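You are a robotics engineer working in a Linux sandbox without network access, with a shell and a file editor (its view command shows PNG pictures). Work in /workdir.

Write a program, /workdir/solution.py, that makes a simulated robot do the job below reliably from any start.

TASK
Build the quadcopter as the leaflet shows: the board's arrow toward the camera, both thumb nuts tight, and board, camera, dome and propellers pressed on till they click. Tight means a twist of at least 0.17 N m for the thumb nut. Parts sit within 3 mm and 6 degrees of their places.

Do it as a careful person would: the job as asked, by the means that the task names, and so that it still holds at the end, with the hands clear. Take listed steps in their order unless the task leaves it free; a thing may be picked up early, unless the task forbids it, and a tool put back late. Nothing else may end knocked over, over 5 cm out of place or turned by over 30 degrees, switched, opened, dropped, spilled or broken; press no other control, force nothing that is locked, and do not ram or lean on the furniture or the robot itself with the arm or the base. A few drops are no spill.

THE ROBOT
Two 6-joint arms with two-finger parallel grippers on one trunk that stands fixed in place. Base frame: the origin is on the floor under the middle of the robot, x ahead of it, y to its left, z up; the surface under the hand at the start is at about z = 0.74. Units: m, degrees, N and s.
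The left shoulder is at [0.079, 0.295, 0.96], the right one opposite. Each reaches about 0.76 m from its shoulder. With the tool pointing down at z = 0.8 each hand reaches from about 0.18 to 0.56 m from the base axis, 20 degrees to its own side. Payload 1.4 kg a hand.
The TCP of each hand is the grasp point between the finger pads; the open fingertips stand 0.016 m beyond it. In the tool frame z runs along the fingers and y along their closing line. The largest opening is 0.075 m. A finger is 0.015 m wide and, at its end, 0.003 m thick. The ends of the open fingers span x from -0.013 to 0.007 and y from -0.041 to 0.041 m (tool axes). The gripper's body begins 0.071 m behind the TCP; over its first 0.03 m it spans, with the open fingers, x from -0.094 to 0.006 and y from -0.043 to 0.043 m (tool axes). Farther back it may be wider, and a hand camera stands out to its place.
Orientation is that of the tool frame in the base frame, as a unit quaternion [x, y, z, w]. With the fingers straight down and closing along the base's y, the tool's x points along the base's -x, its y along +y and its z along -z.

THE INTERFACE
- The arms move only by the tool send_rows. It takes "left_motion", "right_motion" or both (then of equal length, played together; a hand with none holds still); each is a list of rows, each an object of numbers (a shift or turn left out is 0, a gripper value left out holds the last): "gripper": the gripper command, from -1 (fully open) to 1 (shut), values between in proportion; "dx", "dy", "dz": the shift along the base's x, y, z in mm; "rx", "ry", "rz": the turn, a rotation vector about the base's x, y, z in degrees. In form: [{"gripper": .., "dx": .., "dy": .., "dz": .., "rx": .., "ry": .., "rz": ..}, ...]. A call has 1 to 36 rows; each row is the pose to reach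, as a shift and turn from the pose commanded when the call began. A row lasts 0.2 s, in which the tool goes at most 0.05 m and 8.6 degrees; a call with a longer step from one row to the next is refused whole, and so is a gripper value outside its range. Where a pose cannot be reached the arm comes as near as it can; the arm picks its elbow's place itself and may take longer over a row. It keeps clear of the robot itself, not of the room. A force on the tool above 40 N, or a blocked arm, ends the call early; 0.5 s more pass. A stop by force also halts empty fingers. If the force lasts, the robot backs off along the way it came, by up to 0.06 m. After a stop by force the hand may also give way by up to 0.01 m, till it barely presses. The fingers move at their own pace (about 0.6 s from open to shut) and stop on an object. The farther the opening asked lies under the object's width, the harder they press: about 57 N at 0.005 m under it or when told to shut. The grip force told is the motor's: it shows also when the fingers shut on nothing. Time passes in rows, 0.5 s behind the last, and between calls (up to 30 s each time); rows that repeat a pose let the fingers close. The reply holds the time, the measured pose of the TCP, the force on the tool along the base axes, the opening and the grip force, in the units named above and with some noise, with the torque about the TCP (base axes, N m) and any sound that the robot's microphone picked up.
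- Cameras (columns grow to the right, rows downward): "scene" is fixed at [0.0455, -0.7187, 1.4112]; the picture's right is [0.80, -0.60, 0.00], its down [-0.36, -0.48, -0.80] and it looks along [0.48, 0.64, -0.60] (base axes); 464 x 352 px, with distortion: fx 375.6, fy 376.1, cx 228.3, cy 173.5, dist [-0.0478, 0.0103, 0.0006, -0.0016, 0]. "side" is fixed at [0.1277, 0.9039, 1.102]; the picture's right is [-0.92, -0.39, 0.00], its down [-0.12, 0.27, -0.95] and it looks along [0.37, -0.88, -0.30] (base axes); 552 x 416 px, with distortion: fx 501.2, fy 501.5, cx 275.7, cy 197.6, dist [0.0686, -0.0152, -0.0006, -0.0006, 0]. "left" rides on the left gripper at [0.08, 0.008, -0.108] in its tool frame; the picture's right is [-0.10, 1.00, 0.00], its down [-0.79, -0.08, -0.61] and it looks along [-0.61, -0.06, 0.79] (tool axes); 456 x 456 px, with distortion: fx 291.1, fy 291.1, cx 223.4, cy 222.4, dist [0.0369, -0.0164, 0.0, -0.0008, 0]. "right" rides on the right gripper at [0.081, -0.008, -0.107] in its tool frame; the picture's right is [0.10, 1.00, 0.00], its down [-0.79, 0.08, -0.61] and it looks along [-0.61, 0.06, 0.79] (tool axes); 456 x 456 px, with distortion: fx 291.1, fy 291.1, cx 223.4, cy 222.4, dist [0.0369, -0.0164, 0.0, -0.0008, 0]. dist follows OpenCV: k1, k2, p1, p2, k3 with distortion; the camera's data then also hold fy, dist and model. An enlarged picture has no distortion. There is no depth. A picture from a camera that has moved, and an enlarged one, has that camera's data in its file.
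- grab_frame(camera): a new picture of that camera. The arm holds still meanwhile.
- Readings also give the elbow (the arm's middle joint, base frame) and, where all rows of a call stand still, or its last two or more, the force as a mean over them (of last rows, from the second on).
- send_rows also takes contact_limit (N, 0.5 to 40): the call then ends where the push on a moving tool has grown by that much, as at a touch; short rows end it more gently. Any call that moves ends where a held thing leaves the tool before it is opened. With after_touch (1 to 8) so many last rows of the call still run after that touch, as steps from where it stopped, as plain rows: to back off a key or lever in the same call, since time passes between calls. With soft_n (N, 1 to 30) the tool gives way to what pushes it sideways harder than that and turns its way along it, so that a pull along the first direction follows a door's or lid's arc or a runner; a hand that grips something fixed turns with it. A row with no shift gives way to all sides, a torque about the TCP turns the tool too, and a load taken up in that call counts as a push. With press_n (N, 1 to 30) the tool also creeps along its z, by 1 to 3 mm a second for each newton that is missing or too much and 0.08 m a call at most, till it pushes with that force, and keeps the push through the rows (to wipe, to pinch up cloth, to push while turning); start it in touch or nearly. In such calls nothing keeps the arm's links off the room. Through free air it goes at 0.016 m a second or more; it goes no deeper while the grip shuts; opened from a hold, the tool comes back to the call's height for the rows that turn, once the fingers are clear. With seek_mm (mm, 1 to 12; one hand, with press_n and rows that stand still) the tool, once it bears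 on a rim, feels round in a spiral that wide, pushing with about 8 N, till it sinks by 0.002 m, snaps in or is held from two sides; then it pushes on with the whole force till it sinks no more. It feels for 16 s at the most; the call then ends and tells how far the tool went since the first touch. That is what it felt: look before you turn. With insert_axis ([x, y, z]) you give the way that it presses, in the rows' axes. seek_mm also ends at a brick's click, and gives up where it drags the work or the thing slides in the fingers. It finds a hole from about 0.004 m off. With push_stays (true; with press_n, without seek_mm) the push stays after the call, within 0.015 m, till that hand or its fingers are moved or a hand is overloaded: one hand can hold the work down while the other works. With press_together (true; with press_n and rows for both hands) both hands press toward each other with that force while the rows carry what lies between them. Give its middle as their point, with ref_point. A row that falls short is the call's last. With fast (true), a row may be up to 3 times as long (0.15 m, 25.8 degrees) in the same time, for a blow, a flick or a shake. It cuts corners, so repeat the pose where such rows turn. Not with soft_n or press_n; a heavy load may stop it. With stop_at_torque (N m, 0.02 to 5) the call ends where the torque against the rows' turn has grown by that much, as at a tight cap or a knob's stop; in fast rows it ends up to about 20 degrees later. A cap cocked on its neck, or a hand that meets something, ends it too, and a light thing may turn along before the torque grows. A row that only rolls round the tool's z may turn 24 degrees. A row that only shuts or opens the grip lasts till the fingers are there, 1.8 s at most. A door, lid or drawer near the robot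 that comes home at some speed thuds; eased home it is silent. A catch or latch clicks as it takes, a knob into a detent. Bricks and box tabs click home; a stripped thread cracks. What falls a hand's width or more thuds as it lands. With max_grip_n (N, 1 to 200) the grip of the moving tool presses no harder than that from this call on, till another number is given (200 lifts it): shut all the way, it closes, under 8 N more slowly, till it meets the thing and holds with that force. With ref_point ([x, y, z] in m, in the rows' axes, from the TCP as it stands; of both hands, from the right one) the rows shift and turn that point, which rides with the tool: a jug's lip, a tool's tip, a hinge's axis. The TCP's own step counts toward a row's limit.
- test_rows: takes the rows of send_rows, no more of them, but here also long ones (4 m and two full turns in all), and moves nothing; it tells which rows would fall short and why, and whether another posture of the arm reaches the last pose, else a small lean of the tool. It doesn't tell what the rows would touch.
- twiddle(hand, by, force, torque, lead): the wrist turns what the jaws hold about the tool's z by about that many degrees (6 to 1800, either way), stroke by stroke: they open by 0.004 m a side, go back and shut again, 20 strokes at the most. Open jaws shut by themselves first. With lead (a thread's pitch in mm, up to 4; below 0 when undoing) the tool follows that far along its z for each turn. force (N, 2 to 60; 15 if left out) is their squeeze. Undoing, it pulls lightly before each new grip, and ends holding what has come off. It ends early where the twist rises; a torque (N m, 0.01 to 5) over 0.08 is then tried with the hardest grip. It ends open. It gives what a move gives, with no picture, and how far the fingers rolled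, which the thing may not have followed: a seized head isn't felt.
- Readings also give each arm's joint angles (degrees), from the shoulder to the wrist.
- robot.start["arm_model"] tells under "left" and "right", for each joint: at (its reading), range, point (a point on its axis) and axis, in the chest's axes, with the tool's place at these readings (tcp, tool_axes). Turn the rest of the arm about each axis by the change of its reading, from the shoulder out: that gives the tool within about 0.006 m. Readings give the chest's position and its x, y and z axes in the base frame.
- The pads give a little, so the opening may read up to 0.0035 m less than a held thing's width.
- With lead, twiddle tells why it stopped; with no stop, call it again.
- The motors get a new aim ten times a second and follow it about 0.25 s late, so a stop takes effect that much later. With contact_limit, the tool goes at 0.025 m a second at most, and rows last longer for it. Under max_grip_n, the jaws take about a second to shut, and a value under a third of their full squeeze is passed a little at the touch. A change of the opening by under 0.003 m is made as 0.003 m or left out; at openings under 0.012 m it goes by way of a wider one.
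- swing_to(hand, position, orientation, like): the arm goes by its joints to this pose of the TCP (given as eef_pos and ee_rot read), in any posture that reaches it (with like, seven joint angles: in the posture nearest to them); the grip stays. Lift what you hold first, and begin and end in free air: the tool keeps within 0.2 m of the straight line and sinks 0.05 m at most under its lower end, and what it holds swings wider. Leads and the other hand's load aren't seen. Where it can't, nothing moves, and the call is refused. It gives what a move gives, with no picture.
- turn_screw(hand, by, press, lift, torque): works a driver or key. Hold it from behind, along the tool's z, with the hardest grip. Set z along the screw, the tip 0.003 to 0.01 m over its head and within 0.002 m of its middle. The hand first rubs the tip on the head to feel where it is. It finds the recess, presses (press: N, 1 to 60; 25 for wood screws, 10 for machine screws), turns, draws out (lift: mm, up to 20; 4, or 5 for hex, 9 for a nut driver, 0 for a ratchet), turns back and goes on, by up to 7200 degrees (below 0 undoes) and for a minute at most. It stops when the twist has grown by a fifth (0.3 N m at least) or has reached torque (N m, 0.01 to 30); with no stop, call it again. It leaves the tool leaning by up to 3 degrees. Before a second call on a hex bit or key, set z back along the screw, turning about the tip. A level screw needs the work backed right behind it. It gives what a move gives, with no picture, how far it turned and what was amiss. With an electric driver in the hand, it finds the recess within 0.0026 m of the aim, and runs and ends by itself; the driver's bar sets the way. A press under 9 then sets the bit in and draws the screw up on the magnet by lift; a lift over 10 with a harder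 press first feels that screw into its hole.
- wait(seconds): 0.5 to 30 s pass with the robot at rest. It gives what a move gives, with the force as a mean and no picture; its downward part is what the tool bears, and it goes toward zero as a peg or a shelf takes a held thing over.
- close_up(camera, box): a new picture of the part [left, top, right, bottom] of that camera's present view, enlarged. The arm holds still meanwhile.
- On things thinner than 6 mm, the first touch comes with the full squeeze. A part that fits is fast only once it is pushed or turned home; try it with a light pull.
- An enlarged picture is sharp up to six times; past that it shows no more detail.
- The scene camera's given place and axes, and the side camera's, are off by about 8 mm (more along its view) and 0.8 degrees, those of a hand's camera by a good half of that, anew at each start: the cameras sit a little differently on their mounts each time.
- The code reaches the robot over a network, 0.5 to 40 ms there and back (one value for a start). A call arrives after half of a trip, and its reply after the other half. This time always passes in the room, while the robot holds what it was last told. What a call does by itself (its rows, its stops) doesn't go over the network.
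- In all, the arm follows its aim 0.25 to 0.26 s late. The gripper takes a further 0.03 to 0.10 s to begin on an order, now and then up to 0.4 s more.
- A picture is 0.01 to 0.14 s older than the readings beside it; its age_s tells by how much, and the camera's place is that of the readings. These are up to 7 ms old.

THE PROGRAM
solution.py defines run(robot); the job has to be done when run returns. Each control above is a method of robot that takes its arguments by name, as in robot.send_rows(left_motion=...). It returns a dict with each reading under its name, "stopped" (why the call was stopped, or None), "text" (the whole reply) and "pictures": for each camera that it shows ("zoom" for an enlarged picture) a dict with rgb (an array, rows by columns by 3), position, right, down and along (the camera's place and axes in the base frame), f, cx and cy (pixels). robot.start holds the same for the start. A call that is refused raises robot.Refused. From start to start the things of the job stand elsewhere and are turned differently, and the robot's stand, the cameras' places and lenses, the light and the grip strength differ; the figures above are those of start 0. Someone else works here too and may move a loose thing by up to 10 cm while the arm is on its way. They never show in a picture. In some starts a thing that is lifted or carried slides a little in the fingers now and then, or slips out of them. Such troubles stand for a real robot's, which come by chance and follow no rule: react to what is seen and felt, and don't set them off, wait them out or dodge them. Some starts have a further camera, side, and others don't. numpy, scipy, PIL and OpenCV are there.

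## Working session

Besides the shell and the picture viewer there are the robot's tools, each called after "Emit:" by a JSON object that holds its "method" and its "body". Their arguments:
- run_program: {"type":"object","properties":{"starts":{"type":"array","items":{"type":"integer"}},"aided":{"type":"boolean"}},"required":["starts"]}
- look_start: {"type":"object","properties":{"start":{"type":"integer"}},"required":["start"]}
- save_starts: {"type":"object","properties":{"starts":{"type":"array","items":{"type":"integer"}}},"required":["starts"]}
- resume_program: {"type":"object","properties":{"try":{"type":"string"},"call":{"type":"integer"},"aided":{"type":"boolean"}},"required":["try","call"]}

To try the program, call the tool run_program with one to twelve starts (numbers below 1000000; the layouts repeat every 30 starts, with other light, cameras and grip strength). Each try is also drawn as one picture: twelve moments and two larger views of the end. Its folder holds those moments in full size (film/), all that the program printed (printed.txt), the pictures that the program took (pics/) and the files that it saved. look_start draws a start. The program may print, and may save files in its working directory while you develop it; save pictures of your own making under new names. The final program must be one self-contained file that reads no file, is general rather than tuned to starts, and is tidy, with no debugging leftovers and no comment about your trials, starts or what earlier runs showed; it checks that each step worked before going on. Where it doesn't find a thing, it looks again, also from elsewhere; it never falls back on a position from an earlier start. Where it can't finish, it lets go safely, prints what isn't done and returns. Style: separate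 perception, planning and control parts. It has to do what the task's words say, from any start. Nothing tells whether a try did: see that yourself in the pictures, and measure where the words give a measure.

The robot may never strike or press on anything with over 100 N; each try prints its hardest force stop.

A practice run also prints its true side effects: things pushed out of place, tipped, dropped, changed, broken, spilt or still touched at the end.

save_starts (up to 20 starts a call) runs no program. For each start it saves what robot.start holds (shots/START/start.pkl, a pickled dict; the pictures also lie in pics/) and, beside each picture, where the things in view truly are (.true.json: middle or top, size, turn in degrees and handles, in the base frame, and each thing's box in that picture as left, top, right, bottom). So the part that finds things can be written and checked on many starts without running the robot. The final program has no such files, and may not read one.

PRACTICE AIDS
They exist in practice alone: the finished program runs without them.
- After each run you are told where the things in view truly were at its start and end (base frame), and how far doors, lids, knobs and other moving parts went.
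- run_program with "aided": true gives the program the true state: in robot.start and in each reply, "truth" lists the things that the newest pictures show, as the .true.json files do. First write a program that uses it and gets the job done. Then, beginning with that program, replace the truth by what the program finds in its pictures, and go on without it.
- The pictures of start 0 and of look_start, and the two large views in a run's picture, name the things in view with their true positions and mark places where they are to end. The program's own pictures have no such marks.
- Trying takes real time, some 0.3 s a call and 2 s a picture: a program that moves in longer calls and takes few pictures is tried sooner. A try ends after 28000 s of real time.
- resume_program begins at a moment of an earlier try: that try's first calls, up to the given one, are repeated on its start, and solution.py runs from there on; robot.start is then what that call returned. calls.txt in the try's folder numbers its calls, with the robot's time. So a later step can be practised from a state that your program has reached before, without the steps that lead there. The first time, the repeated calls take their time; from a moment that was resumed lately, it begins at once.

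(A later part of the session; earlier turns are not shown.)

```bash
cd /workdir && cat src/a_geom.py src/e_kin.py; cat dev/hooks.py dev/xl.py dev/x2.py dev/lg.sh dev/mk.sh dev/tile.py
```

```text
"""Builds the kit quadcopter as its leaflet shows.

Perception: every part has a solid model whose edges are fitted to the hand cameras' pictures.
Planning:   chooses where to build, which hand and grip to use, and where to set things aside.
Control:    closes the loop on the readings and on the fitted poses, and checks every step.
"""
import copy
import functools
import itertools
import math

import cv2
import numpy as np
from scipy.spatial.transform import Rotation

# ======================================================================================
# Geometry
# ======================================================================================

MM = 1e-3
DEG = math.pi / 180


def pose(rotation=None, position=(0, 0, 0)):
    T = np.eye(4)
    if rotation is not None:
        T[:3, :3] = rotation
    T[:3, 3] = position
    return T


def inv(T):
    return pose(T[:3, :3].T, -T[:3, :3].T @ T[:3, 3])


def apply(T, points):
    return np.asarray(points, float) @ T[:3, :3].T + T[:3, 3]


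def turn(vector):
    return cv2.Rodrigues(np.asarray(vector, float))[0]


def turn_of(R):
    return Rotation.from_matrix(R).as_rotvec()


def rx(degrees):
    return turn([degrees * DEG, 0, 0])


def ry(degrees):
    return turn([0, degrees * DEG, 0])


def rz(degrees):
    return turn([0, 0, degrees * DEG])


def place(x=0.0, y=0.0, z=0.0, yaw=0.0):
    return pose(rz(yaw), (x, y, z))


def yaw_of(T):
    return math.degrees(math.atan2(T[1, 0] - T[0, 1], T[0, 0] + T[1, 1]))


def tilt_of(T):
    return math.degrees(math.acos(np.clip(T[2, 2], -1, 1)))


def wrap(degrees, period=360.0):
    return (degrees + period / 2) % period - period / 2


def twist(step):
    """The pose that a shift and a rotation vector make."""
    return pose(turn(step[3:]), step[:3])


def twist_of(T):
    return np.r_[T[:3, 3], turn_of(T[:3, :3])]


def skew(v):
    return np.array([[0, -v[2], v[1]], [v[2], 0, -v[0]], [-v[1], v[0], 0]])


def adjoint(T):
    """Carries a small twist from the frame T into the frame that T is given in."""
    R = T[:3, :3]
    return np.block([[R, skew(T[:3, 3]) @ R], [np.zeros((3, 3)), R]])


def spread(shift_mm, turn_deg):
    """Covariance of a twist from its standard deviations (one for all axes, or three)."""
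    return np.diag(np.r_[np.ones(3) * shift_mm * MM, np.ones(3) * turn_deg * DEG] ** 2)


def unit(v):
    v = np.asarray(v, float)
    return v / (np.linalg.norm(v, axis=-1, keepdims=True) + 1e-12)


def length(v):
    return float(np.linalg.norm(v))


# ======================================================================================
# Perception: where the arms truly are
# ======================================================================================

HANDS = ('left', 'right')
TABLE = 0.74
DOWN = np.diag([-1.0, 1.0, -1.0])


def aimed(position, heading, tilt=0.0):
    """A tool pose with the camera behind the fingers as seen along heading, and the fingers tilted that way."""
    return pose(rz(heading) @ ry(-tilt) @ DOWN, position)


def raised(T, height):
    return pose(None, (0, 0, height)) @ T


class Linkage:
    """One arm as yaw, shoulder, elbow, wrist pitch, wrist lean and roll, all in degrees."""

    def __init__(self, model, chest):
        points, tcp = np.array(model['point']) + chest, np.array(model['tcp']) + chest
        axes, at = np.array(model['tool_axes']), model['at']
        self.foot = np.r_[points[0, :2], points[1, 2]]
        self.inset = length(points[1, :2] - points[0, :2])
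        self.upper, self.fore = length(points[3] - points[1]), length(points[4] - points[3])
        self.crook = at[1] + at[3] - math.degrees(math.acos((points[4, 2] - points[3, 2]) / self.fore))
        self.neck = length(np.cross(points[5] - points[4], model['axis'][5]))
        wrist = points[5] + np.dot(points[4] - points[5], model['axis'][5]) * np.array(model['axis'][5])
        self.wrist = axes @ (wrist - tcp) * (1, 0, 1)

    def frames(self, q):
        """The pose of the TCP, and a point and the axis of each joint."""
        R = rz(q[0])
        p = self.foot + R[:, 0] * self.inset
        joints = [(self.foot, R[:, 2])]
        for angle, link in ((q[1], self.upper), (q[1] + q[2] - self.crook, self.fore), (q[1] + q[2] + q[3], self.neck)):
            joints.append((p, R[:, 1]))
            p = p + (R @ ry(angle))[:, 2] * link
        R = R @ ry(q[1] + q[2] + q[3])
        joints.append((p, R[:, 0]))
        R = R @ rx(q[4])
        joints.append((p, R[:, 2]))
        R = R @ rz(q[5])
        return pose(R, p - R @ self.wrist), np.array(joints)

    def solve(self, T):
        """Joint angles for a pose of the TCP, or for an array of poses; out of reach the elbow is straight."""
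        R = T[..., :3, :3]
        wrist = T[..., :3, 3] + R @ self.wrist - self.foot
        yaw = np.arctan2(wrist[..., 1], wrist[..., 0])
        c, s = np.cos(yaw)[..., None], np.sin(yaw)[..., None]
        ahead, across = c * R[..., 0, :] + s * R[..., 1, :], c * R[..., 1, :] - s * R[..., 0, :]
        pitch = np.arctan2(ahead[..., 2], R[..., 2, 2]) % (2 * math.pi)
        out = np.hypot(wrist[..., 0], wrist[..., 1]) - self.inset - self.neck * np.sin(pitch)
        up = wrist[..., 2] - self.neck * np.cos(pitch)
        cosine = np.clip((out ** 2 + up ** 2 - self.upper ** 2 - self.fore ** 2) / (2 * self.upper * self.fore), -1, 1)
        bend = np.arccos(cosine)
        shoulder = np.arctan2(out, up) - np.arctan2(self.fore * np.sin(bend), self.upper + self.fore * cosine)
        elbow = bend + self.crook * DEG
        lean, roll = -np.arcsin(np.clip(across[..., 2], -1, 1)), np.arctan2(across[..., 0], across[..., 1])
        return np.degrees(np.stack([yaw, shoulder, elbow, pitch - shoulder - elbow, lean, roll], axis=-1))

    def loads(self, q):
        """Gravity's torque on each joint (N m)."""
        T, joints = self.frames(q)
        masses = [(joints[2, 0], 1.0, 1), (joints[3, 0], 0.8, 2), (joints[4, 0], 0.4, 3),
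                  (apply(T, (-0.03, 0, -0.1)), 0.9, 5)]
        torques = np.zeros(6)
        for centre, mass, last in masses:
            levers, axes = centre - joints[:last + 1, 0], joints[:last + 1, 1]
            torques[:last + 1] += 9.81 * mass * (levers[:, 0] * axes[:, 1] - levers[:, 1] * axes[:, 0])
        return torques


class Gauge:
    """Maps between an arm's readings and its true pose, given an estimate of its errors.

    The errors are: its foot's pose, the zeros of five joints, the sag of four, the tool's pose, and the passing play.
    """

    FOOT, ZEROS, SAG, TOOL, PLAY = slice(0, 6), slice(6, 11), slice(11, 15), slice(15, 21), slice(21, 27)
    USUAL = np.r_[np.zeros(11), np.array([0.03, 0.05, 0.37, 1.05]) * DEG, np.zeros(12)]
    DOUBT = np.r_[np.array([12, 12, 7]) * MM, np.array([1, 1, 1, 1, 1, 3, 3, 3, 0.05, 0.07, 0.15, 0.3]) * DEG,
                  np.full(3, 1.5 * MM), np.full(3, 0.5 * DEG), np.full(3, 0.5 * MM), np.full(3, 0.1 * DEG)]

    def __init__(self, linkage):
        self.linkage, self.error = linkage, self.USUAL.copy()

    def _ends(self):
        foot = pose(None, self.linkage.foot)
        return foot @ twist(self.error[self.FOOT]) @ inv(foot), twist(self.error[self.TOOL] + self.error[self.PLAY])

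    def _sag(self, loads):
        return np.r_[0, self.error[self.SAG] * loads[1:5], 0] / DEG

    def _zeros(self):
        return np.r_[0, self.error[self.ZEROS]] / DEG

    def truly(self, q):
        """The true pose at the read joint angles, and its twist (tool frame) for each error."""
        loads, (foot, tool) = self.linkage.loads(q), self._ends()
        T, joints = self.linkage.frames(q + self._zeros() + self._sag(loads))
        turns = np.c_[np.cross(joints[:, 1], T[:3, 3] - joints[:, 0]) @ T[:3, :3], joints[:, 1] @ T[:3, :3]].T
        slopes = np.hstack([adjoint(inv(T) @ pose(None, self.linkage.foot)), turns[:, 1:], turns[:, 1:5] * loads[1:5],
                            np.eye(6), np.eye(6)])
        return foot @ T @ tool, slopes

    def _solve(self, T):
        foot, tool = self._ends()
        return self.linkage.solve(inv(foot) @ T @ inv(tool))

    def joints(self, T):
        """The joint angles to be read when the tool truly is at T."""
        q = self._solve(T) - self._zeros()
        return q - self._sag(self.linkage.loads(q))

    def margin(self, T):
        """Degrees left to the nearest joint limit at each pose, with a nearly straight elbow counted as one."""
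        true = self._solve(T)
        q = true - self._zeros()
        return np.min([np.minimum(true[..., 2], q[..., 2]) - self.linkage.crook - 10, 168 - q[..., 2], q[..., 1] + 35,
                       86 - np.abs(q[..., 3]), 75 - np.abs(q[..., 4]), 115 - np.abs(q[..., 5])], axis=0)
import pickle, os, sys, time, traceback
U=np.array([MM]*3+[DEG]*3)
np.set_printoptions(linewidth=250,suppress=True,precision=2)
class DEV: calls=0; t=0.0; f=None; n=0; show=True
def fmt(x):
    if isinstance(x,(float,np.floating)): return f'{x:.2f}'
    if isinstance(x,tuple): return '('+' '.join(fmt(y) for y in x)+')'
    if isinstance(x,dict) and 'text' in x:
        extra=[l for l in x['text'].split('\n') if not any(l.startswith(k+':') for k in x if k not in('stopped',))]
        return f"stopped={x.get('stopped')} "+' | '.join(extra)[:700]+' '+' '.join(f"{k}={v}" for k,v in x.items() if k not in('text','pictures','stopped','t') and not k.startswith(('left_','right_','chest')))
    return str(x)
def log(*a):
    if DEV.f is None: DEV.f=open('log.txt','a',buffering=1)
    if a[0]=='rows': r=a[4]; h=a[1]; a=a+('F',r[h+'_force'],'M',r[h+'_torque'],'w',r[h+'_width'])
    DEV.f.write(f'{DEV.calls} {DEV.t:.0f}s '+' '.join(fmt(x) for x in a)+'\n')
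def show(scene,hand,view,tag,extra=()):
    if not DEV.show: return
    im=np.clip(view.rgb*np.array([190,185,170]),0,255).astype(np.uint8)[:,:,::-1].copy()
    items=scene._around(hand,view)+list(extra)
    for k,(m,T) in enumerate(items):
        o=Outline(view,m,T,[x for j,x in enumerate(items) if j!=k],spacing=4)
        for q,s in zip(view.pixels(apply(T,o.points)).round().astype(int),o.signed): im[q[1],q[0]]=(0,255,0) if s else (255,0,255)
    cv2.putText(im,f'{DEV.calls} {tag}',(4,448),0,.5,(0,255,255))
    cv2.imwrite(f'o{DEV.calls:04d}_{tag}.jpg',im,[1,92,cv2.IMWRITE_JPEG_SAMPLING_FACTOR,cv2.IMWRITE_JPEG_SAMPLING_FACTOR_444])
class Spy:
    def __init__(s,r): s._r=r; s.start=r.start; s.Refused=r.Refused
    def __getattr__(s,k):
        f=getattr(s._r,k)
        def g(**kw):
            DEV.calls+=1; r=f(**kw); DEV.t=r.get('t',DEV.t); return r
        return g
class Pk(pickle.Pickler):
    def persistent_id(s,o):
        if isinstance(o,Spy): return 'robot'
        if isinstance(o,type) and globals().get(o.__name__) is o and o.__module__==Spy.__module__: return 'C'+o.__name__
def snap(b,name):
    for h in b.hands:
        if h.view is not None: h.view._smooth,h.view._fields={},{}
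    with open(f'snap_{name}.pkl','wb') as f: Pk(f,2).dump((b,DEV.calls))
    log('SNAP',name)
def unsnap(path,robot):
    class Up(pickle.Unpickler):
        def persistent_load(s,p): return robot if p=='robot' else globals()[p[1:]]
    b,DEV.calls=Up(open(path,'rb')).load(); return b
def fresh(b):
    b.planner.grips={p.kind:Grips(p) for p in {p.kind:p for p in b.scene.parts}.values()}
    for p in b.scene.parts: p.model=Model(SOLIDS[p.kind](p.colour))
    if not hasattr(b,'steps'): b.steps=leaflet(b.scene.hub)
    for st in b.steps:
        for s in st: s.entry,s.rest=np.array(FITS[s.kind])*MM
    for h in b.hands: h.clicked=False
    return b
def side(robot,p,w=.16,cam='side'):
    pic=robot.start['pictures'].get(cam) or robot.grab_frame(camera=cam)['pictures'][cam]
    robot.start['pictures'][cam]=pic
    q=apply(inv(camera_pose(pic)),p); u=q[:2]/q[2]*pic['f']+(pic['cx'],pic['cy']); r=w/2*pic['f']/q[2]
    z=robot.close_up(camera=cam,box=[int(u[0]-r),int(u[1]-r*.7),int(u[0]+r),int(u[1]+r*.7)])['pictures']['zoom']
    cv2.imwrite(f's{DEV.calls:04d}.jpg',z['rgb'][:,:,::-1])
def run(robot):
    robot=Spy(robot); b=fresh(unsnap('/workdir/runs/014_start0/snap_hub.pkl',robot))
    while b.advance(): snap(b,str(DEV.calls))
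#!/bin/bash
# lg.sh RUN [extra egrep -v pattern]
grep -vE " follow | try |${2:-zzzz}" /workdir/runs/$1*/log.txt | sed -E 's/(left|right) joints allow[^]]*\]//; s/stopped=None//; s/  +/ /g' | cut -c1-${W:-190}
#!/bin/bash
# usage: mk.sh tail.py ...  -> solution.py
cd /workdir; python3 - "$@" <<'PY'
import sys,glob
parts=[open(f).read().strip('\n') for f in sorted(glob.glob('src/*.py'))+sys.argv[1:]]
open('solution.py','w').write('\n\n\n'.join(parts)+'\n')
compile(open('solution.py').read(),'s','exec')
PY
import sys, cv2, numpy as np
def tile(ims, cols, scale=1):
    ims=[cv2.resize(i,None,fx=scale,fy=scale,interpolation=cv2.INTER_CUBIC if scale>1 else cv2.INTER_AREA) for i in ims]
    h=max(i.shape[0] for i in ims); w=max(i.shape[1] for i in ims)
    rows=(len(ims)+cols-1)//cols
    out=np.zeros((rows*h,cols*w,3),np.uint8)
    for k,i in enumerate(ims):
        out[k//cols*h:k//cols*h+i.shape[0], k%cols*w:k%cols*w+i.shape[1]]=i
    return out
if __name__=='__main__':
    out,cols,scale=sys.argv[1],int(sys.argv[2]),float(sys.argv[3])
    cv2.imwrite(out,tile([cv2.imread(f) for f in sys.argv[4:]],cols,scale))
```

```bash
cd /workdir && cat src/b_solid.py src/d_fit.py
```

```text
# ======================================================================================
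# Perception: solid models
# ======================================================================================

# Colours as a share of the table top's red, green and blue.
COLOURS = {
    'table': (0.95, 0.95, 0.95), 'white': (1.0, 1.01, 1.1), 'steel': (0.7, 0.72, 0.8), 'grey': (0.37, 0.4, 0.47),
    'black': (0.17, 0.17, 0.2), 'gripper': (0.25, 0.25, 0.28), 'hole': (0.3, 0.2, 0.22), 'red': (0.8, 0.22, 0.27),
    'orange': (1.05, 0.52, 0.23), 'yellow': (0.95, 0.75, 0.2), 'brass': (0.6, 0.45, 0.15), 'green': (0.18, 0.45, 0.23),
    'teal': (0.2, 0.58, 0.72), 'blue': (0.2, 0.4, 0.87), 'purple': (0.5, 0.3, 0.87),
}
# Brightness and two amplified colour differences.
TO_FEATURE = np.array([[1 / 3, 1 / 3, 1 / 3], [1.2, -1.2, 0], [0.6, 0.6, -1.2]], np.float32)


class Solid:
    """A convex body, given as stacked rings of corners in mm, each counter-clockwise.

    Its edges are 'all' to be seen, only those 'round' its axis, only its 'outline', only its 'top' ring, or 'none'.
    """

    def __init__(self, rings, colour, edges='all'):
        self.rings = np.asarray(rings, float)
        self.colour, self.edges = colour, edges

    def moved(self, T):
        return Solid(apply(T, self.rings * MM) / MM, self.colour, self.edges)

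    def turned(self, yaw):
        return self.moved(place(yaw=yaw))


def prism(outline, z0, z1, colour, edges='all'):
    return Solid([[(x, y, z) for x, y in outline] for z in (z0, z1)], colour, edges)


def rectangle(x0, x1, y0, y1):
    return [(x0, y0), (x1, y0), (x1, y1), (x0, y1)]


def cut_rectangle(a, b, cut):
    return [(-a + cut, -b), (a - cut, -b), (a, -b + cut), (a, b - cut), (a - cut, b), (-a + cut, b), (-a, b - cut),
            (-a, -b + cut)]


def circle(x, y, radius, corners=20, phase=0.0):
    angles = phase * DEG + np.arange(corners) * 2 * math.pi / corners
    return np.c_[x + radius * np.cos(angles), y + radius * np.sin(angles)]


def box(x0, x1, y0, y1, z0, z1, colour, edges='all'):
    return prism(rectangle(x0, x1, y0, y1), z0, z1, colour, edges)


def lathe(x, y, profile, colour, corners=20, edges='round'):
    return Solid([np.c_[circle(x, y, r, corners), np.full(corners, z)] for r, z in profile], colour, edges)


def patch(outline, z, colour):
    return prism(outline, z - 0.05, z + 0.05, colour, 'top')


def bow(x, inner, outer, start, end, z0, z1, colour, pieces):
    """A ring, or a piece of one, as a row of convex wedges."""
    a = np.linspace(start, end, pieces + 1) * DEG
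    ends = [[(x + r * math.cos(t), r * math.sin(t)) for r in (inner, outer)] for t in a]
    return [prism([p[0], p[1], q[1], q[0]], z0, z1, colour) for p, q in zip(ends, ends[1:])]


class Model:
    """Solids joined into one rigid body, with its faces and edges in flat arrays (m)."""

    def __init__(self, solids):
        corners, normals, offsets, edges = [], [], [], []
        self.first_corner, self.first_face = [0], [0]
        for solid in solids:
            rings = solid.rings * MM
            normal, anchor = self._faces(rings)
            rows = self._edges(rings.shape[0], rings.shape[1], solid.edges)
            edges.append(rows + np.array([self.first_corner[-1]] * 2 + [self.first_face[-1]] * 2 + [0]))
            corners.append(rings.reshape(-1, 3))
            normals.append(normal)
            offsets.append(np.sum(normal * anchor, axis=1))
            self.first_corner.append(self.first_corner[-1] + len(corners[-1]))
            self.first_face.append(self.first_face[-1] + len(normal))
        self.corners, self.normals = np.vstack(corners), np.vstack(normals)
        self.offsets, self.edges = np.concatenate(offsets), np.vstack(edges)
        self.first_corner, self.first_face = np.array(self.first_corner), np.array(self.first_face)
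        self.features = np.array([COLOURS[s.colour] for s in solids]) @ TO_FEATURE.T
        bend = np.sum(self.normals[self.edges[:, 2]] * self.normals[self.edges[:, 3]], axis=1)
        self.crease = (self.edges[:, 4] > 0) & (bend < 0.9)

    def joined(self, pieces):
        """This model with others fixed to it, given as (model, pose) pairs."""
        whole = copy.copy(self)
        for model, T in pieces:
            normals, corners, faces = model.normals @ T[:3, :3].T, len(whole.corners), len(whole.normals)
            added = {'corners': apply(T, model.corners), 'normals': normals, 'offsets': model.offsets + normals @ T[:3, 3],
                     'edges': model.edges + np.array([corners, corners, faces, faces, 0]), 'crease': model.crease,
                     'first_corner': model.first_corner[1:] + corners, 'first_face': model.first_face[1:] + faces,
                     'features': model.features}
            for name, values in added.items():
                setattr(whole, name, np.concatenate([getattr(whole, name), values]))
        return whole

    def hulls(self, points):
        """Splits an array with a row for each corner into one for each solid."""
        return np.split(points, self.first_corner[1:-1])

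    @staticmethod
    def _faces(rings):
        after = np.roll(rings, -1, axis=1)
        sides = np.cross(after[1:] - rings[:-1], rings[1:] - after[:-1]).reshape(-1, 3)
        middles = ((rings[:-1] + rings[1:] + after[:-1] + after[1:]) / 4).reshape(-1, 3)
        bottom, top = (np.cross(rings[k] - rings[k, 0], after[k] - rings[k, 0]).sum(axis=0) for k in (0, -1))
        normals = np.vstack([sides, -bottom, top])
        return (normals / np.linalg.norm(normals, axis=1, keepdims=True),
                np.vstack([middles, rings[0].mean(axis=0), rings[-1].mean(axis=0)]))

    @staticmethod
    def _edges(levels, n, kind):
        """Rows of: two corners, the two faces that meet there, and whether that may show as a crease."""
        rows, bottom = [], (levels - 1) * n
        for k in {'none': [], 'top': [levels - 1]}.get(kind, range(levels)):
            for i in range(n):
                below = bottom if k == 0 else (k - 1) * n + i
                above = bottom + 1 if k == levels - 1 else k * n + i
                rows.append((k * n + i, k * n + (i + 1) % n, below, above, kind != 'outline'))
                if k < levels - 1:
                    rows.append((k * n + i, (k + 1) * n + i, k * n + (i - 1) % n, k * n + i, kind == 'all'))
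        return np.array(rows, int).reshape(-1, 5)

    def cast(self, T, rays):
        """Depth, solid and normal of what rays (x, y at depth 1) meet; T is the model's pose in the camera."""
        depth, solid, normal = np.full(len(rays), np.inf), np.full(len(rays), -1), np.zeros((len(rays), 3))
        seen = apply(T, self.corners)
        flat = seen[:, :2] / np.maximum(seen[:, 2:], 0.005)
        low, high = np.minimum.reduceat(flat, self.first_corner[:-1]), np.maximum.reduceat(flat, self.first_corner[:-1])
        x, y = rays[:, :1], rays[:, 1:]
        ray, body = np.nonzero((x >= low[:, 0]) & (x <= high[:, 0]) & (y >= low[:, 1]) & (y <= high[:, 1]))
        if not len(ray):
            return depth, solid, normal
        normals = self.normals @ T[:3, :3].T
        offsets = self.offsets + normals @ T[:3, 3]
        counts = np.diff(self.first_face)[body]
        starts = np.cumsum(counts) - counts
        face = np.arange(counts.sum()) + np.repeat(self.first_face[body] - starts, counts)
        which = np.repeat(ray, counts)
        slope = normals[face, 0] * rays[which, 0] + normals[face, 1] * rays[which, 1] + normals[face, 2] + 1e-15
        t = offsets[face] / slope
        entering = np.where(slope < 0, t, -np.inf)
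        enter = np.maximum.reduceat(entering, starts)
        leave = np.minimum.reduceat(np.where(slope > 0, t, np.inf), starts)
        through = np.maximum.reduceat(np.where(entering == np.repeat(enter, counts), face, -1), starts)
        hits = np.nonzero((enter < leave) & (enter > 0))[0]
        hits = hits[np.argsort(-enter[hits])]
        depth[ray[hits]], solid[ray[hits]], normal[ray[hits]] = enter[hits], body[hits], normals[through[hits]]
        return depth, solid, normal


def cast_all(bodies, rays):
    """Depth, body, colour features and normal of what each ray meets first among (model, pose) pairs."""
    depth, body, normal = np.full(len(rays), 9.0), np.full(len(rays), -1), np.zeros((len(rays), 3))
    feature = np.tile(TO_FEATURE @ COLOURS['table'], (len(rays), 1))
    for index, (model, T) in enumerate(bodies):
        d, solid, n = model.cast(T, rays)
        nearer = d < depth
        depth[nearer], body[nearer], normal[nearer] = d[nearer], index, n[nearer]
        feature[nearer] = model.features[solid[nearer]]
    return depth, body, feature, normal


# ======================================================================================
# Perception: fitting models to pictures
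# ======================================================================================


class View:
    """A picture without distortion, as brightness and colour relative to the table top."""

    MARGIN = 25

    def __init__(self, picture, white):
        rgb = picture['rgb']
        self.f, self.centre = float(picture['f']), np.array([picture['cx'], picture['cy']], float)
        self.size = np.array(rgb.shape[1::-1])
        if np.any(picture.get('dist', 0)):
            lens = np.array([[self.f, 0, self.centre[0]], [0, picture['fy'], self.centre[1]], [0, 0, 1]])
            ideal = np.array([[self.f, 0, self.centre[0]], [0, self.f, self.centre[1]], [0, 0, 1]])
            maps = cv2.initUndistortRectifyMap(lens, np.asarray(picture['dist'], float), None, ideal,
                                               tuple(self.size), cv2.CV_32FC1)
            rgb = cv2.remap(rgb, *maps, cv2.INTER_CUBIC, borderMode=cv2.BORDER_REPLICATE)
        self.rgb = rgb.astype(np.float32) / np.asarray(white, np.float32)
        self.features = self.rgb @ TO_FEATURE.T
        self._smooth, self._fields = {}, {}

    def pixels(self, points):
        return points[..., :2] / np.maximum(points[..., 2:], 0.005) * self.f + self.centre

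    def rays(self, pixels):
        return (np.asarray(pixels, float) - self.centre) / self.f

    def holds(self, pixels, margin=0.0):
        return np.all((pixels >= margin) & (pixels <= self.size - 1 - margin), axis=-1)

    def smooth(self, sigma):
        if sigma not in self._smooth:
            self._smooth[sigma] = cv2.GaussianBlur(self.features, (0, 0), sigma)
        return self._smooth[sigma]

    def field(self, shrink):
        """Softly normalised gradients of the shrunk picture (along x, along y, by doubled angle), with a margin."""
        if shrink not in self._fields:
            image = self.smooth(0.3 + 0.7 * shrink)[::shrink, ::shrink]
            gx, gy = (cv2.Sobel(image, cv2.CV_32F, a, 1 - a) / 8 / (image[..., :1] + 0.25) for a in (1, 0))
            xx, yy, xy = (gx * gx).sum(axis=2), (gy * gy).sum(axis=2), (gx * gy).sum(axis=2)
            scale = np.sqrt(xx + yy + 0.02 ** 2)[..., None]
            field = np.dstack([gx / scale, gy / scale, np.dstack([xx - yy, 2 * xy]) / scale ** 2])
            self._fields[shrink] = np.pad(field, ((self.MARGIN,) * 2, (self.MARGIN,) * 2, (0, 0)))
        return self._fields[shrink]


class Outline:
    """Points on the edges of a model that a view should show, with the change of colour expected across each."""

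    def __init__(self, view, model, T, others=(), spacing=5.0, margin=2.0):
        seen = apply(T, model.corners)
        facing = model.normals @ inv(T)[:3, 3] > model.offsets
        a, b = facing[model.edges[:, 2]], facing[model.edges[:, 3]]
        edge = np.nonzero(((a != b) | (a & b & model.crease)) & (seen[model.edges[:, :2], 2].min(axis=1) > 0.02))[0]
        ends = view.pixels(seen[model.edges[edge, :2]])
        spans = np.linalg.norm(ends[:, 1] - ends[:, 0], axis=1)
        total = np.r_[0, np.cumsum(spans)]
        at = np.arange(spacing / 2, total[-1], spacing)
        k = np.searchsorted(total, at) - 1
        share = ((at - total[k]) / spans[k])[:, None]
        along = (ends[k, 1] - ends[k, 0]) / spans[k, None]
        normals, edge = np.c_[-along[:, 1], along[:, 0]], edge[k]
        points = model.corners[model.edges[edge, 0]] * (1 - share) + model.corners[model.edges[edge, 1]] * share
        seen = apply(T, points)
        pixels = view.pixels(seen)
        keep = np.nonzero(view.holds(pixels, margin))[0]
        n, own = len(keep), seen[keep, 2]
        sides = np.vstack([pixels[keep] - 1.2 * normals[keep], pixels[keep] + 1.2 * normals[keep]])
        depth, body, feature, normal = cast_all([(model, T), *others], view.rays(sides))
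        slack = 0.6 * MM + 4 * own / view.f
        near = np.minimum(depth[:n], depth[n:])
        change = feature[n:] - feature[:n]
        contrast = np.linalg.norm(change, axis=1)
        shaped = (np.sum(normal[:n] * normal[n:], axis=1) < 0.88) | (np.abs(depth[:n] - depth[n:]) > 2 * slack)
        shown = ((np.abs(near - own) < slack) & (np.where(depth[:n] < depth[n:], body[:n], body[n:]) == 0)
                 & ((contrast > 0.05) | shaped))
        keep, contrast, change = keep[shown], contrast[shown], change[shown]
        self.points, self.normals, self.edge, self.share = points[keep], normals[keep], edge[keep], share[keep]
        self.signed = contrast > 0.4
        self.change = unit(change) * self.signed[:, None]
        self.weights = np.where(self.signed, 1.0, 0.4)

    def __len__(self):
        return len(self.points)

    def slopes(self, view, T):
        """How far each point moves across its edge (pixels) for a twist of the model in its own frame."""
        seen = apply(T, self.points)
        across = np.c_[self.normals, -np.sum(self.normals * seen[:, :2], axis=1) / seen[:, 2]] * view.f / seen[:, 2:]
        across = across @ T[:3, :3]
        return np.c_[across, np.cross(self.points, across)]

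    def search(self, view, T, reach, most=3):
        """Offsets (pixels) and strengths of the likeliest edges that lie across each point."""
        sigma = 0.8 if reach < 9 else 1.2
        steps = np.arange(-math.ceil(reach) - 2, math.ceil(reach) + 3, dtype=np.float32)
        pixels = view.pixels(apply(T, self.points))
        lines = pixels[:, None] + steps[None, :, None] * self.normals[:, None]
        along = np.c_[self.normals[:, 1], -self.normals[:, 0]][:, None]
        profile = sum(cv2.remap(view.smooth(sigma), (lines + k * along).astype(np.float32), None, cv2.INTER_LINEAR,
                                borderMode=cv2.BORDER_REPLICATE) for k in (-1.5, 0, 1.5)) / 3
        slope = (profile[:, 2:] - profile[:, :-2]) / 2
        rise = np.where(self.signed[:, None], np.einsum('nkc,nc->nk', slope, self.change), np.linalg.norm(slope, axis=2))
        left, middle, right = rise[:, :-2], rise[:, 1:-1], rise[:, 2:]
        strength = np.where((middle > left) & (middle >= right), np.maximum(middle, 0), 0) / (profile[:, 2:-2, 0] + 0.25)
        offsets = steps[2:-2] + 0.5 * (left - right) / np.minimum(left - 2 * middle + right, -1e-9)
        best = np.argsort(-strength, axis=1)[:, :most]
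        strength = np.take_along_axis(strength, best, axis=1)
        half = np.where(self.signed, 0.045, 0.018)[:, None]
        return (np.where(strength > 0, np.take_along_axis(offsets, best, axis=1), 0.0),
                strength ** 2 / (strength ** 2 + half ** 2))

    def correlate(self, view, T, shrink, reach):
        """How well the outline matches the view at each shift of up to reach pixels, in steps of shrink."""
        r, field = min(math.ceil(reach / shrink), view.MARGIN - 1), view.field(shrink)
        spots = np.rint(view.pixels(apply(T, self.points)) / shrink).astype(int) + view.MARGIN - r
        nx, ny = self.normals[:, :1], self.normals[:, 1:]
        plain = (self.weights * ~self.signed)[:, None]
        wanted = np.c_[self.change * nx, self.change * ny, (nx * nx - ny * ny) * plain, 2 * nx * ny * plain]
        scores = sum(field[row:row + 2 * r + 1, column:column + 2 * r + 1] @ values
                     for (column, row), values in zip(spots, wanted.astype(np.float32)))
        return scores / self.weights.sum()


class Fit:
    """A model's pose in the camera, the share of its edges that were found there, and their number.

    What the picture alone says is kept as the curvature (information) and the slope (pull) of its log-likelihood.
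    """

    def __init__(self, T, score=0.0, count=0.0, information=np.zeros((6, 6)), pull=np.zeros(6)):
        self.T, self.score, self.count, self.information, self.pull = T, score, count, information, pull


def refine(views, model, T, covariance, others=(), reaches=(12, 6, 3), prior=None):
    """Moves the model until its edges lie on those of the views, which share one camera pose."""
    prior, stiffness = T if prior is None else prior, np.linalg.inv(covariance)
    fit = Fit(T)
    for reach in reaches:
        found = []
        for view in views:
            outline = Outline(view, model, T, others, spacing=6.0 if reach > 4 else 4.0)
            if len(outline):
                found.append((outline.slopes(view, T), *outline.search(view, T, reach), outline.weights))
        if not found:
            return Fit(T)
        slopes, offsets, strengths, weights = (np.concatenate(column) for column in zip(*found))
        away, step = twist_of(inv(prior) @ T), np.zeros(6)
        trust = min(0.5, 60 / weights.sum())
        for sigma in np.geomspace(0.6 * reach, max(0.7, 0.12 * reach), 9):
            misses = offsets - (slopes @ step)[:, None]
            likely = strengths * np.exp(-0.5 * (misses / sigma) ** 2)
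            belief = likely / (likely.sum(axis=1, keepdims=True) + 0.15) * weights[:, None] * trust / min(sigma, 2) ** 2
            normal = (slopes * belief.sum(axis=1, keepdims=True)).T @ slopes + stiffness
            step = np.linalg.solve(normal, slopes.T @ (belief * offsets).sum(axis=1) - stiffness @ away)
        T = T @ twist(step)
        misses = offsets - (slopes @ step)[:, None]
        matched = (strengths * np.exp(-0.5 * (misses / 1.5) ** 2)).max(axis=1)
        fit = Fit(T, float(weights @ matched / weights.sum()), float(weights.sum()), normal - stiffness,
                  stiffness @ (away + step))
    return fit


def shift_into_place(view, model, T, others, reach):
    """Tries the model at all shifts of up to reach pixels; gives the best pose and how well it matches."""
    shrink = int(np.clip(round(reach / 20), 1, 4))
    outline = Outline(view, model, T, others, spacing=2.0 + 1.5 * shrink)
    if len(outline) < 8:
        return T, 0.0
    scores = outline.correlate(view, T, shrink, reach)
    row, column = np.unravel_index(np.argmax(scores), scores.shape)
    middle = apply(T, outline.points).mean(axis=0)
    goal = view.pixels(middle) + (np.array([column, row]) - len(scores) // 2) * shrink
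    return pose(turn(np.cross(unit(middle), unit(np.r_[view.rays(goal), 1])))) @ T, float(scores[row, column])
```

```bash
cd /workdir && grep -E "TURN|misfit" runs/025_start0/log.txt | awk '$1>357 && $1<520' | cut -c1-110 | awk '{printf "%s | ", ($3=="TURN") ? $4" "$5 : "\nmisfit "$6" "$0}' | cut -c1-330; echo; grep -m3 -E "joints allow" runs/025_start0/log.txt | cut -c1-600; grep -hoE "stopped=[^|]*\|[^F]*" runs/02*/log.txt | sed -E 's/[-0-9.]+/N/g' | sort | uniq -c | sort -rn | head
```

```text
misfit 0.73 368 385s misfit purple nut 0.73 114.40 [-0.33  0.35  5.34 -0.33  0.05 -2.8 ] | -40 0.06 | -150 0.07 | -155 0.05 | 
misfit 0.76 378 404s misfit purple nut 0.76 114.80 [-0.37 -0.18  5.12 -0.4  -0.44 -1.88] | -40 0.02 | -150 0.10 | -155 0.10 | 
misfit 0.78 388 423s misfit purple nut 0.78 114.40 [-0.83 -0.52  4.73 -0.65 -0.01  0.63] | -40 0.10 | -150 0.10 | -155 0.06 | 
misfit 0.78 397 441s misfit purple nut 0.78 115.40 [-0.6  -0.29  4.21 -0.54 -0.13 -3.12] | -40 0.05 | -150 0.09 | -155 0.08 | 
misfit 0.81 406 458s misfit purple nut 0.81 112.80 [-0.78 -0.48  3.95 -0.65  0.21 -4.67] | -40 0.11 | -150 0.09 | -155 0.08 | 
misfit 0.79 415 475s misfit purple nut 0.79 114.80 [-0.6  -0.27  3.3  -0.61  0.09 -5.29] | -40 0.08 | -150 0.08 | -155 0.04 | 
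misfit 0.78 424 493s misfit purple nut 0.78 116.40 [-0.5  -0.38  2.82 -0.65 -0.26 -5.14] | -40 0.05 | -150 0.06 | -155 0.04 | 
misfit 0.78 433 511s misfit purple nut 0.78 113.40 [-0.62 -0.46  1.86 -0.63 -0.15 -6.38] | 45 0.10 | 20 0.07 | -5 0.07 | -30 0.05 | -55 0.12 | -80 0.05 | -105 0.02 | -130 0.09 | -155 0.12 | 
misfit 0.75 448 534s misfit purple nut 0.75 116.40 [-0.73 -0.22  1.23 -0.58 -0.14 -0.39] | 45 0.10 | 20 0.11 | -5 0.08 | -30 0.07 | -55 0.05 | -80 0.04 | -105 0.10 | -130 0.04 | -155 0.09 | 
misfit 0.77 463 556s misfit purple nut 0.77 115.80 [-0.59 -0.64  0.88 -0.79 -0.1  -2.36] | 45 0.05 | 20 0.09 | -5 0.09 | -30 0.05 | -55 0.06 | -80 0.09 | -105 0.09 | -130 0.19 | -138 0.21 | -146 0.22 | -154 0.22 | -155 0.26 | 
misfit 0.78 493 593s misfit purple nut 0.78 111.80 [-0.58 -0.35  0.34 -0.76  0.07 -3.03] | 45 0.32 | 
misfit 0.73 504 606s misfit purple nut 0.73 113.80 [-0.56 -0.03 -0.38 -0.71 -0.1   3.27] | 

86 89s rows right 17 {} stopped=None  right joints allow a turn about the tool's z of=[140.0, -110.0] F [2.2, -1.4, 1.0] M [-0.05, 0.0, 0.03] w 0.08
87 91s rows left 10 {} stopped=None  left joints allow a turn about the tool's z of=[220.0, -20.0] F [4.4, 0.7, -0.7] M [-0.03, 0.09, -0.09] w 0.03
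90 93s rows left 2 {} stopped=None  left joints allow a turn about the tool's z of=[220.0, -20.0] F [-1.0, 0.4, 2.9] M [0.01, 0.11, -0.02] w 0.03
```

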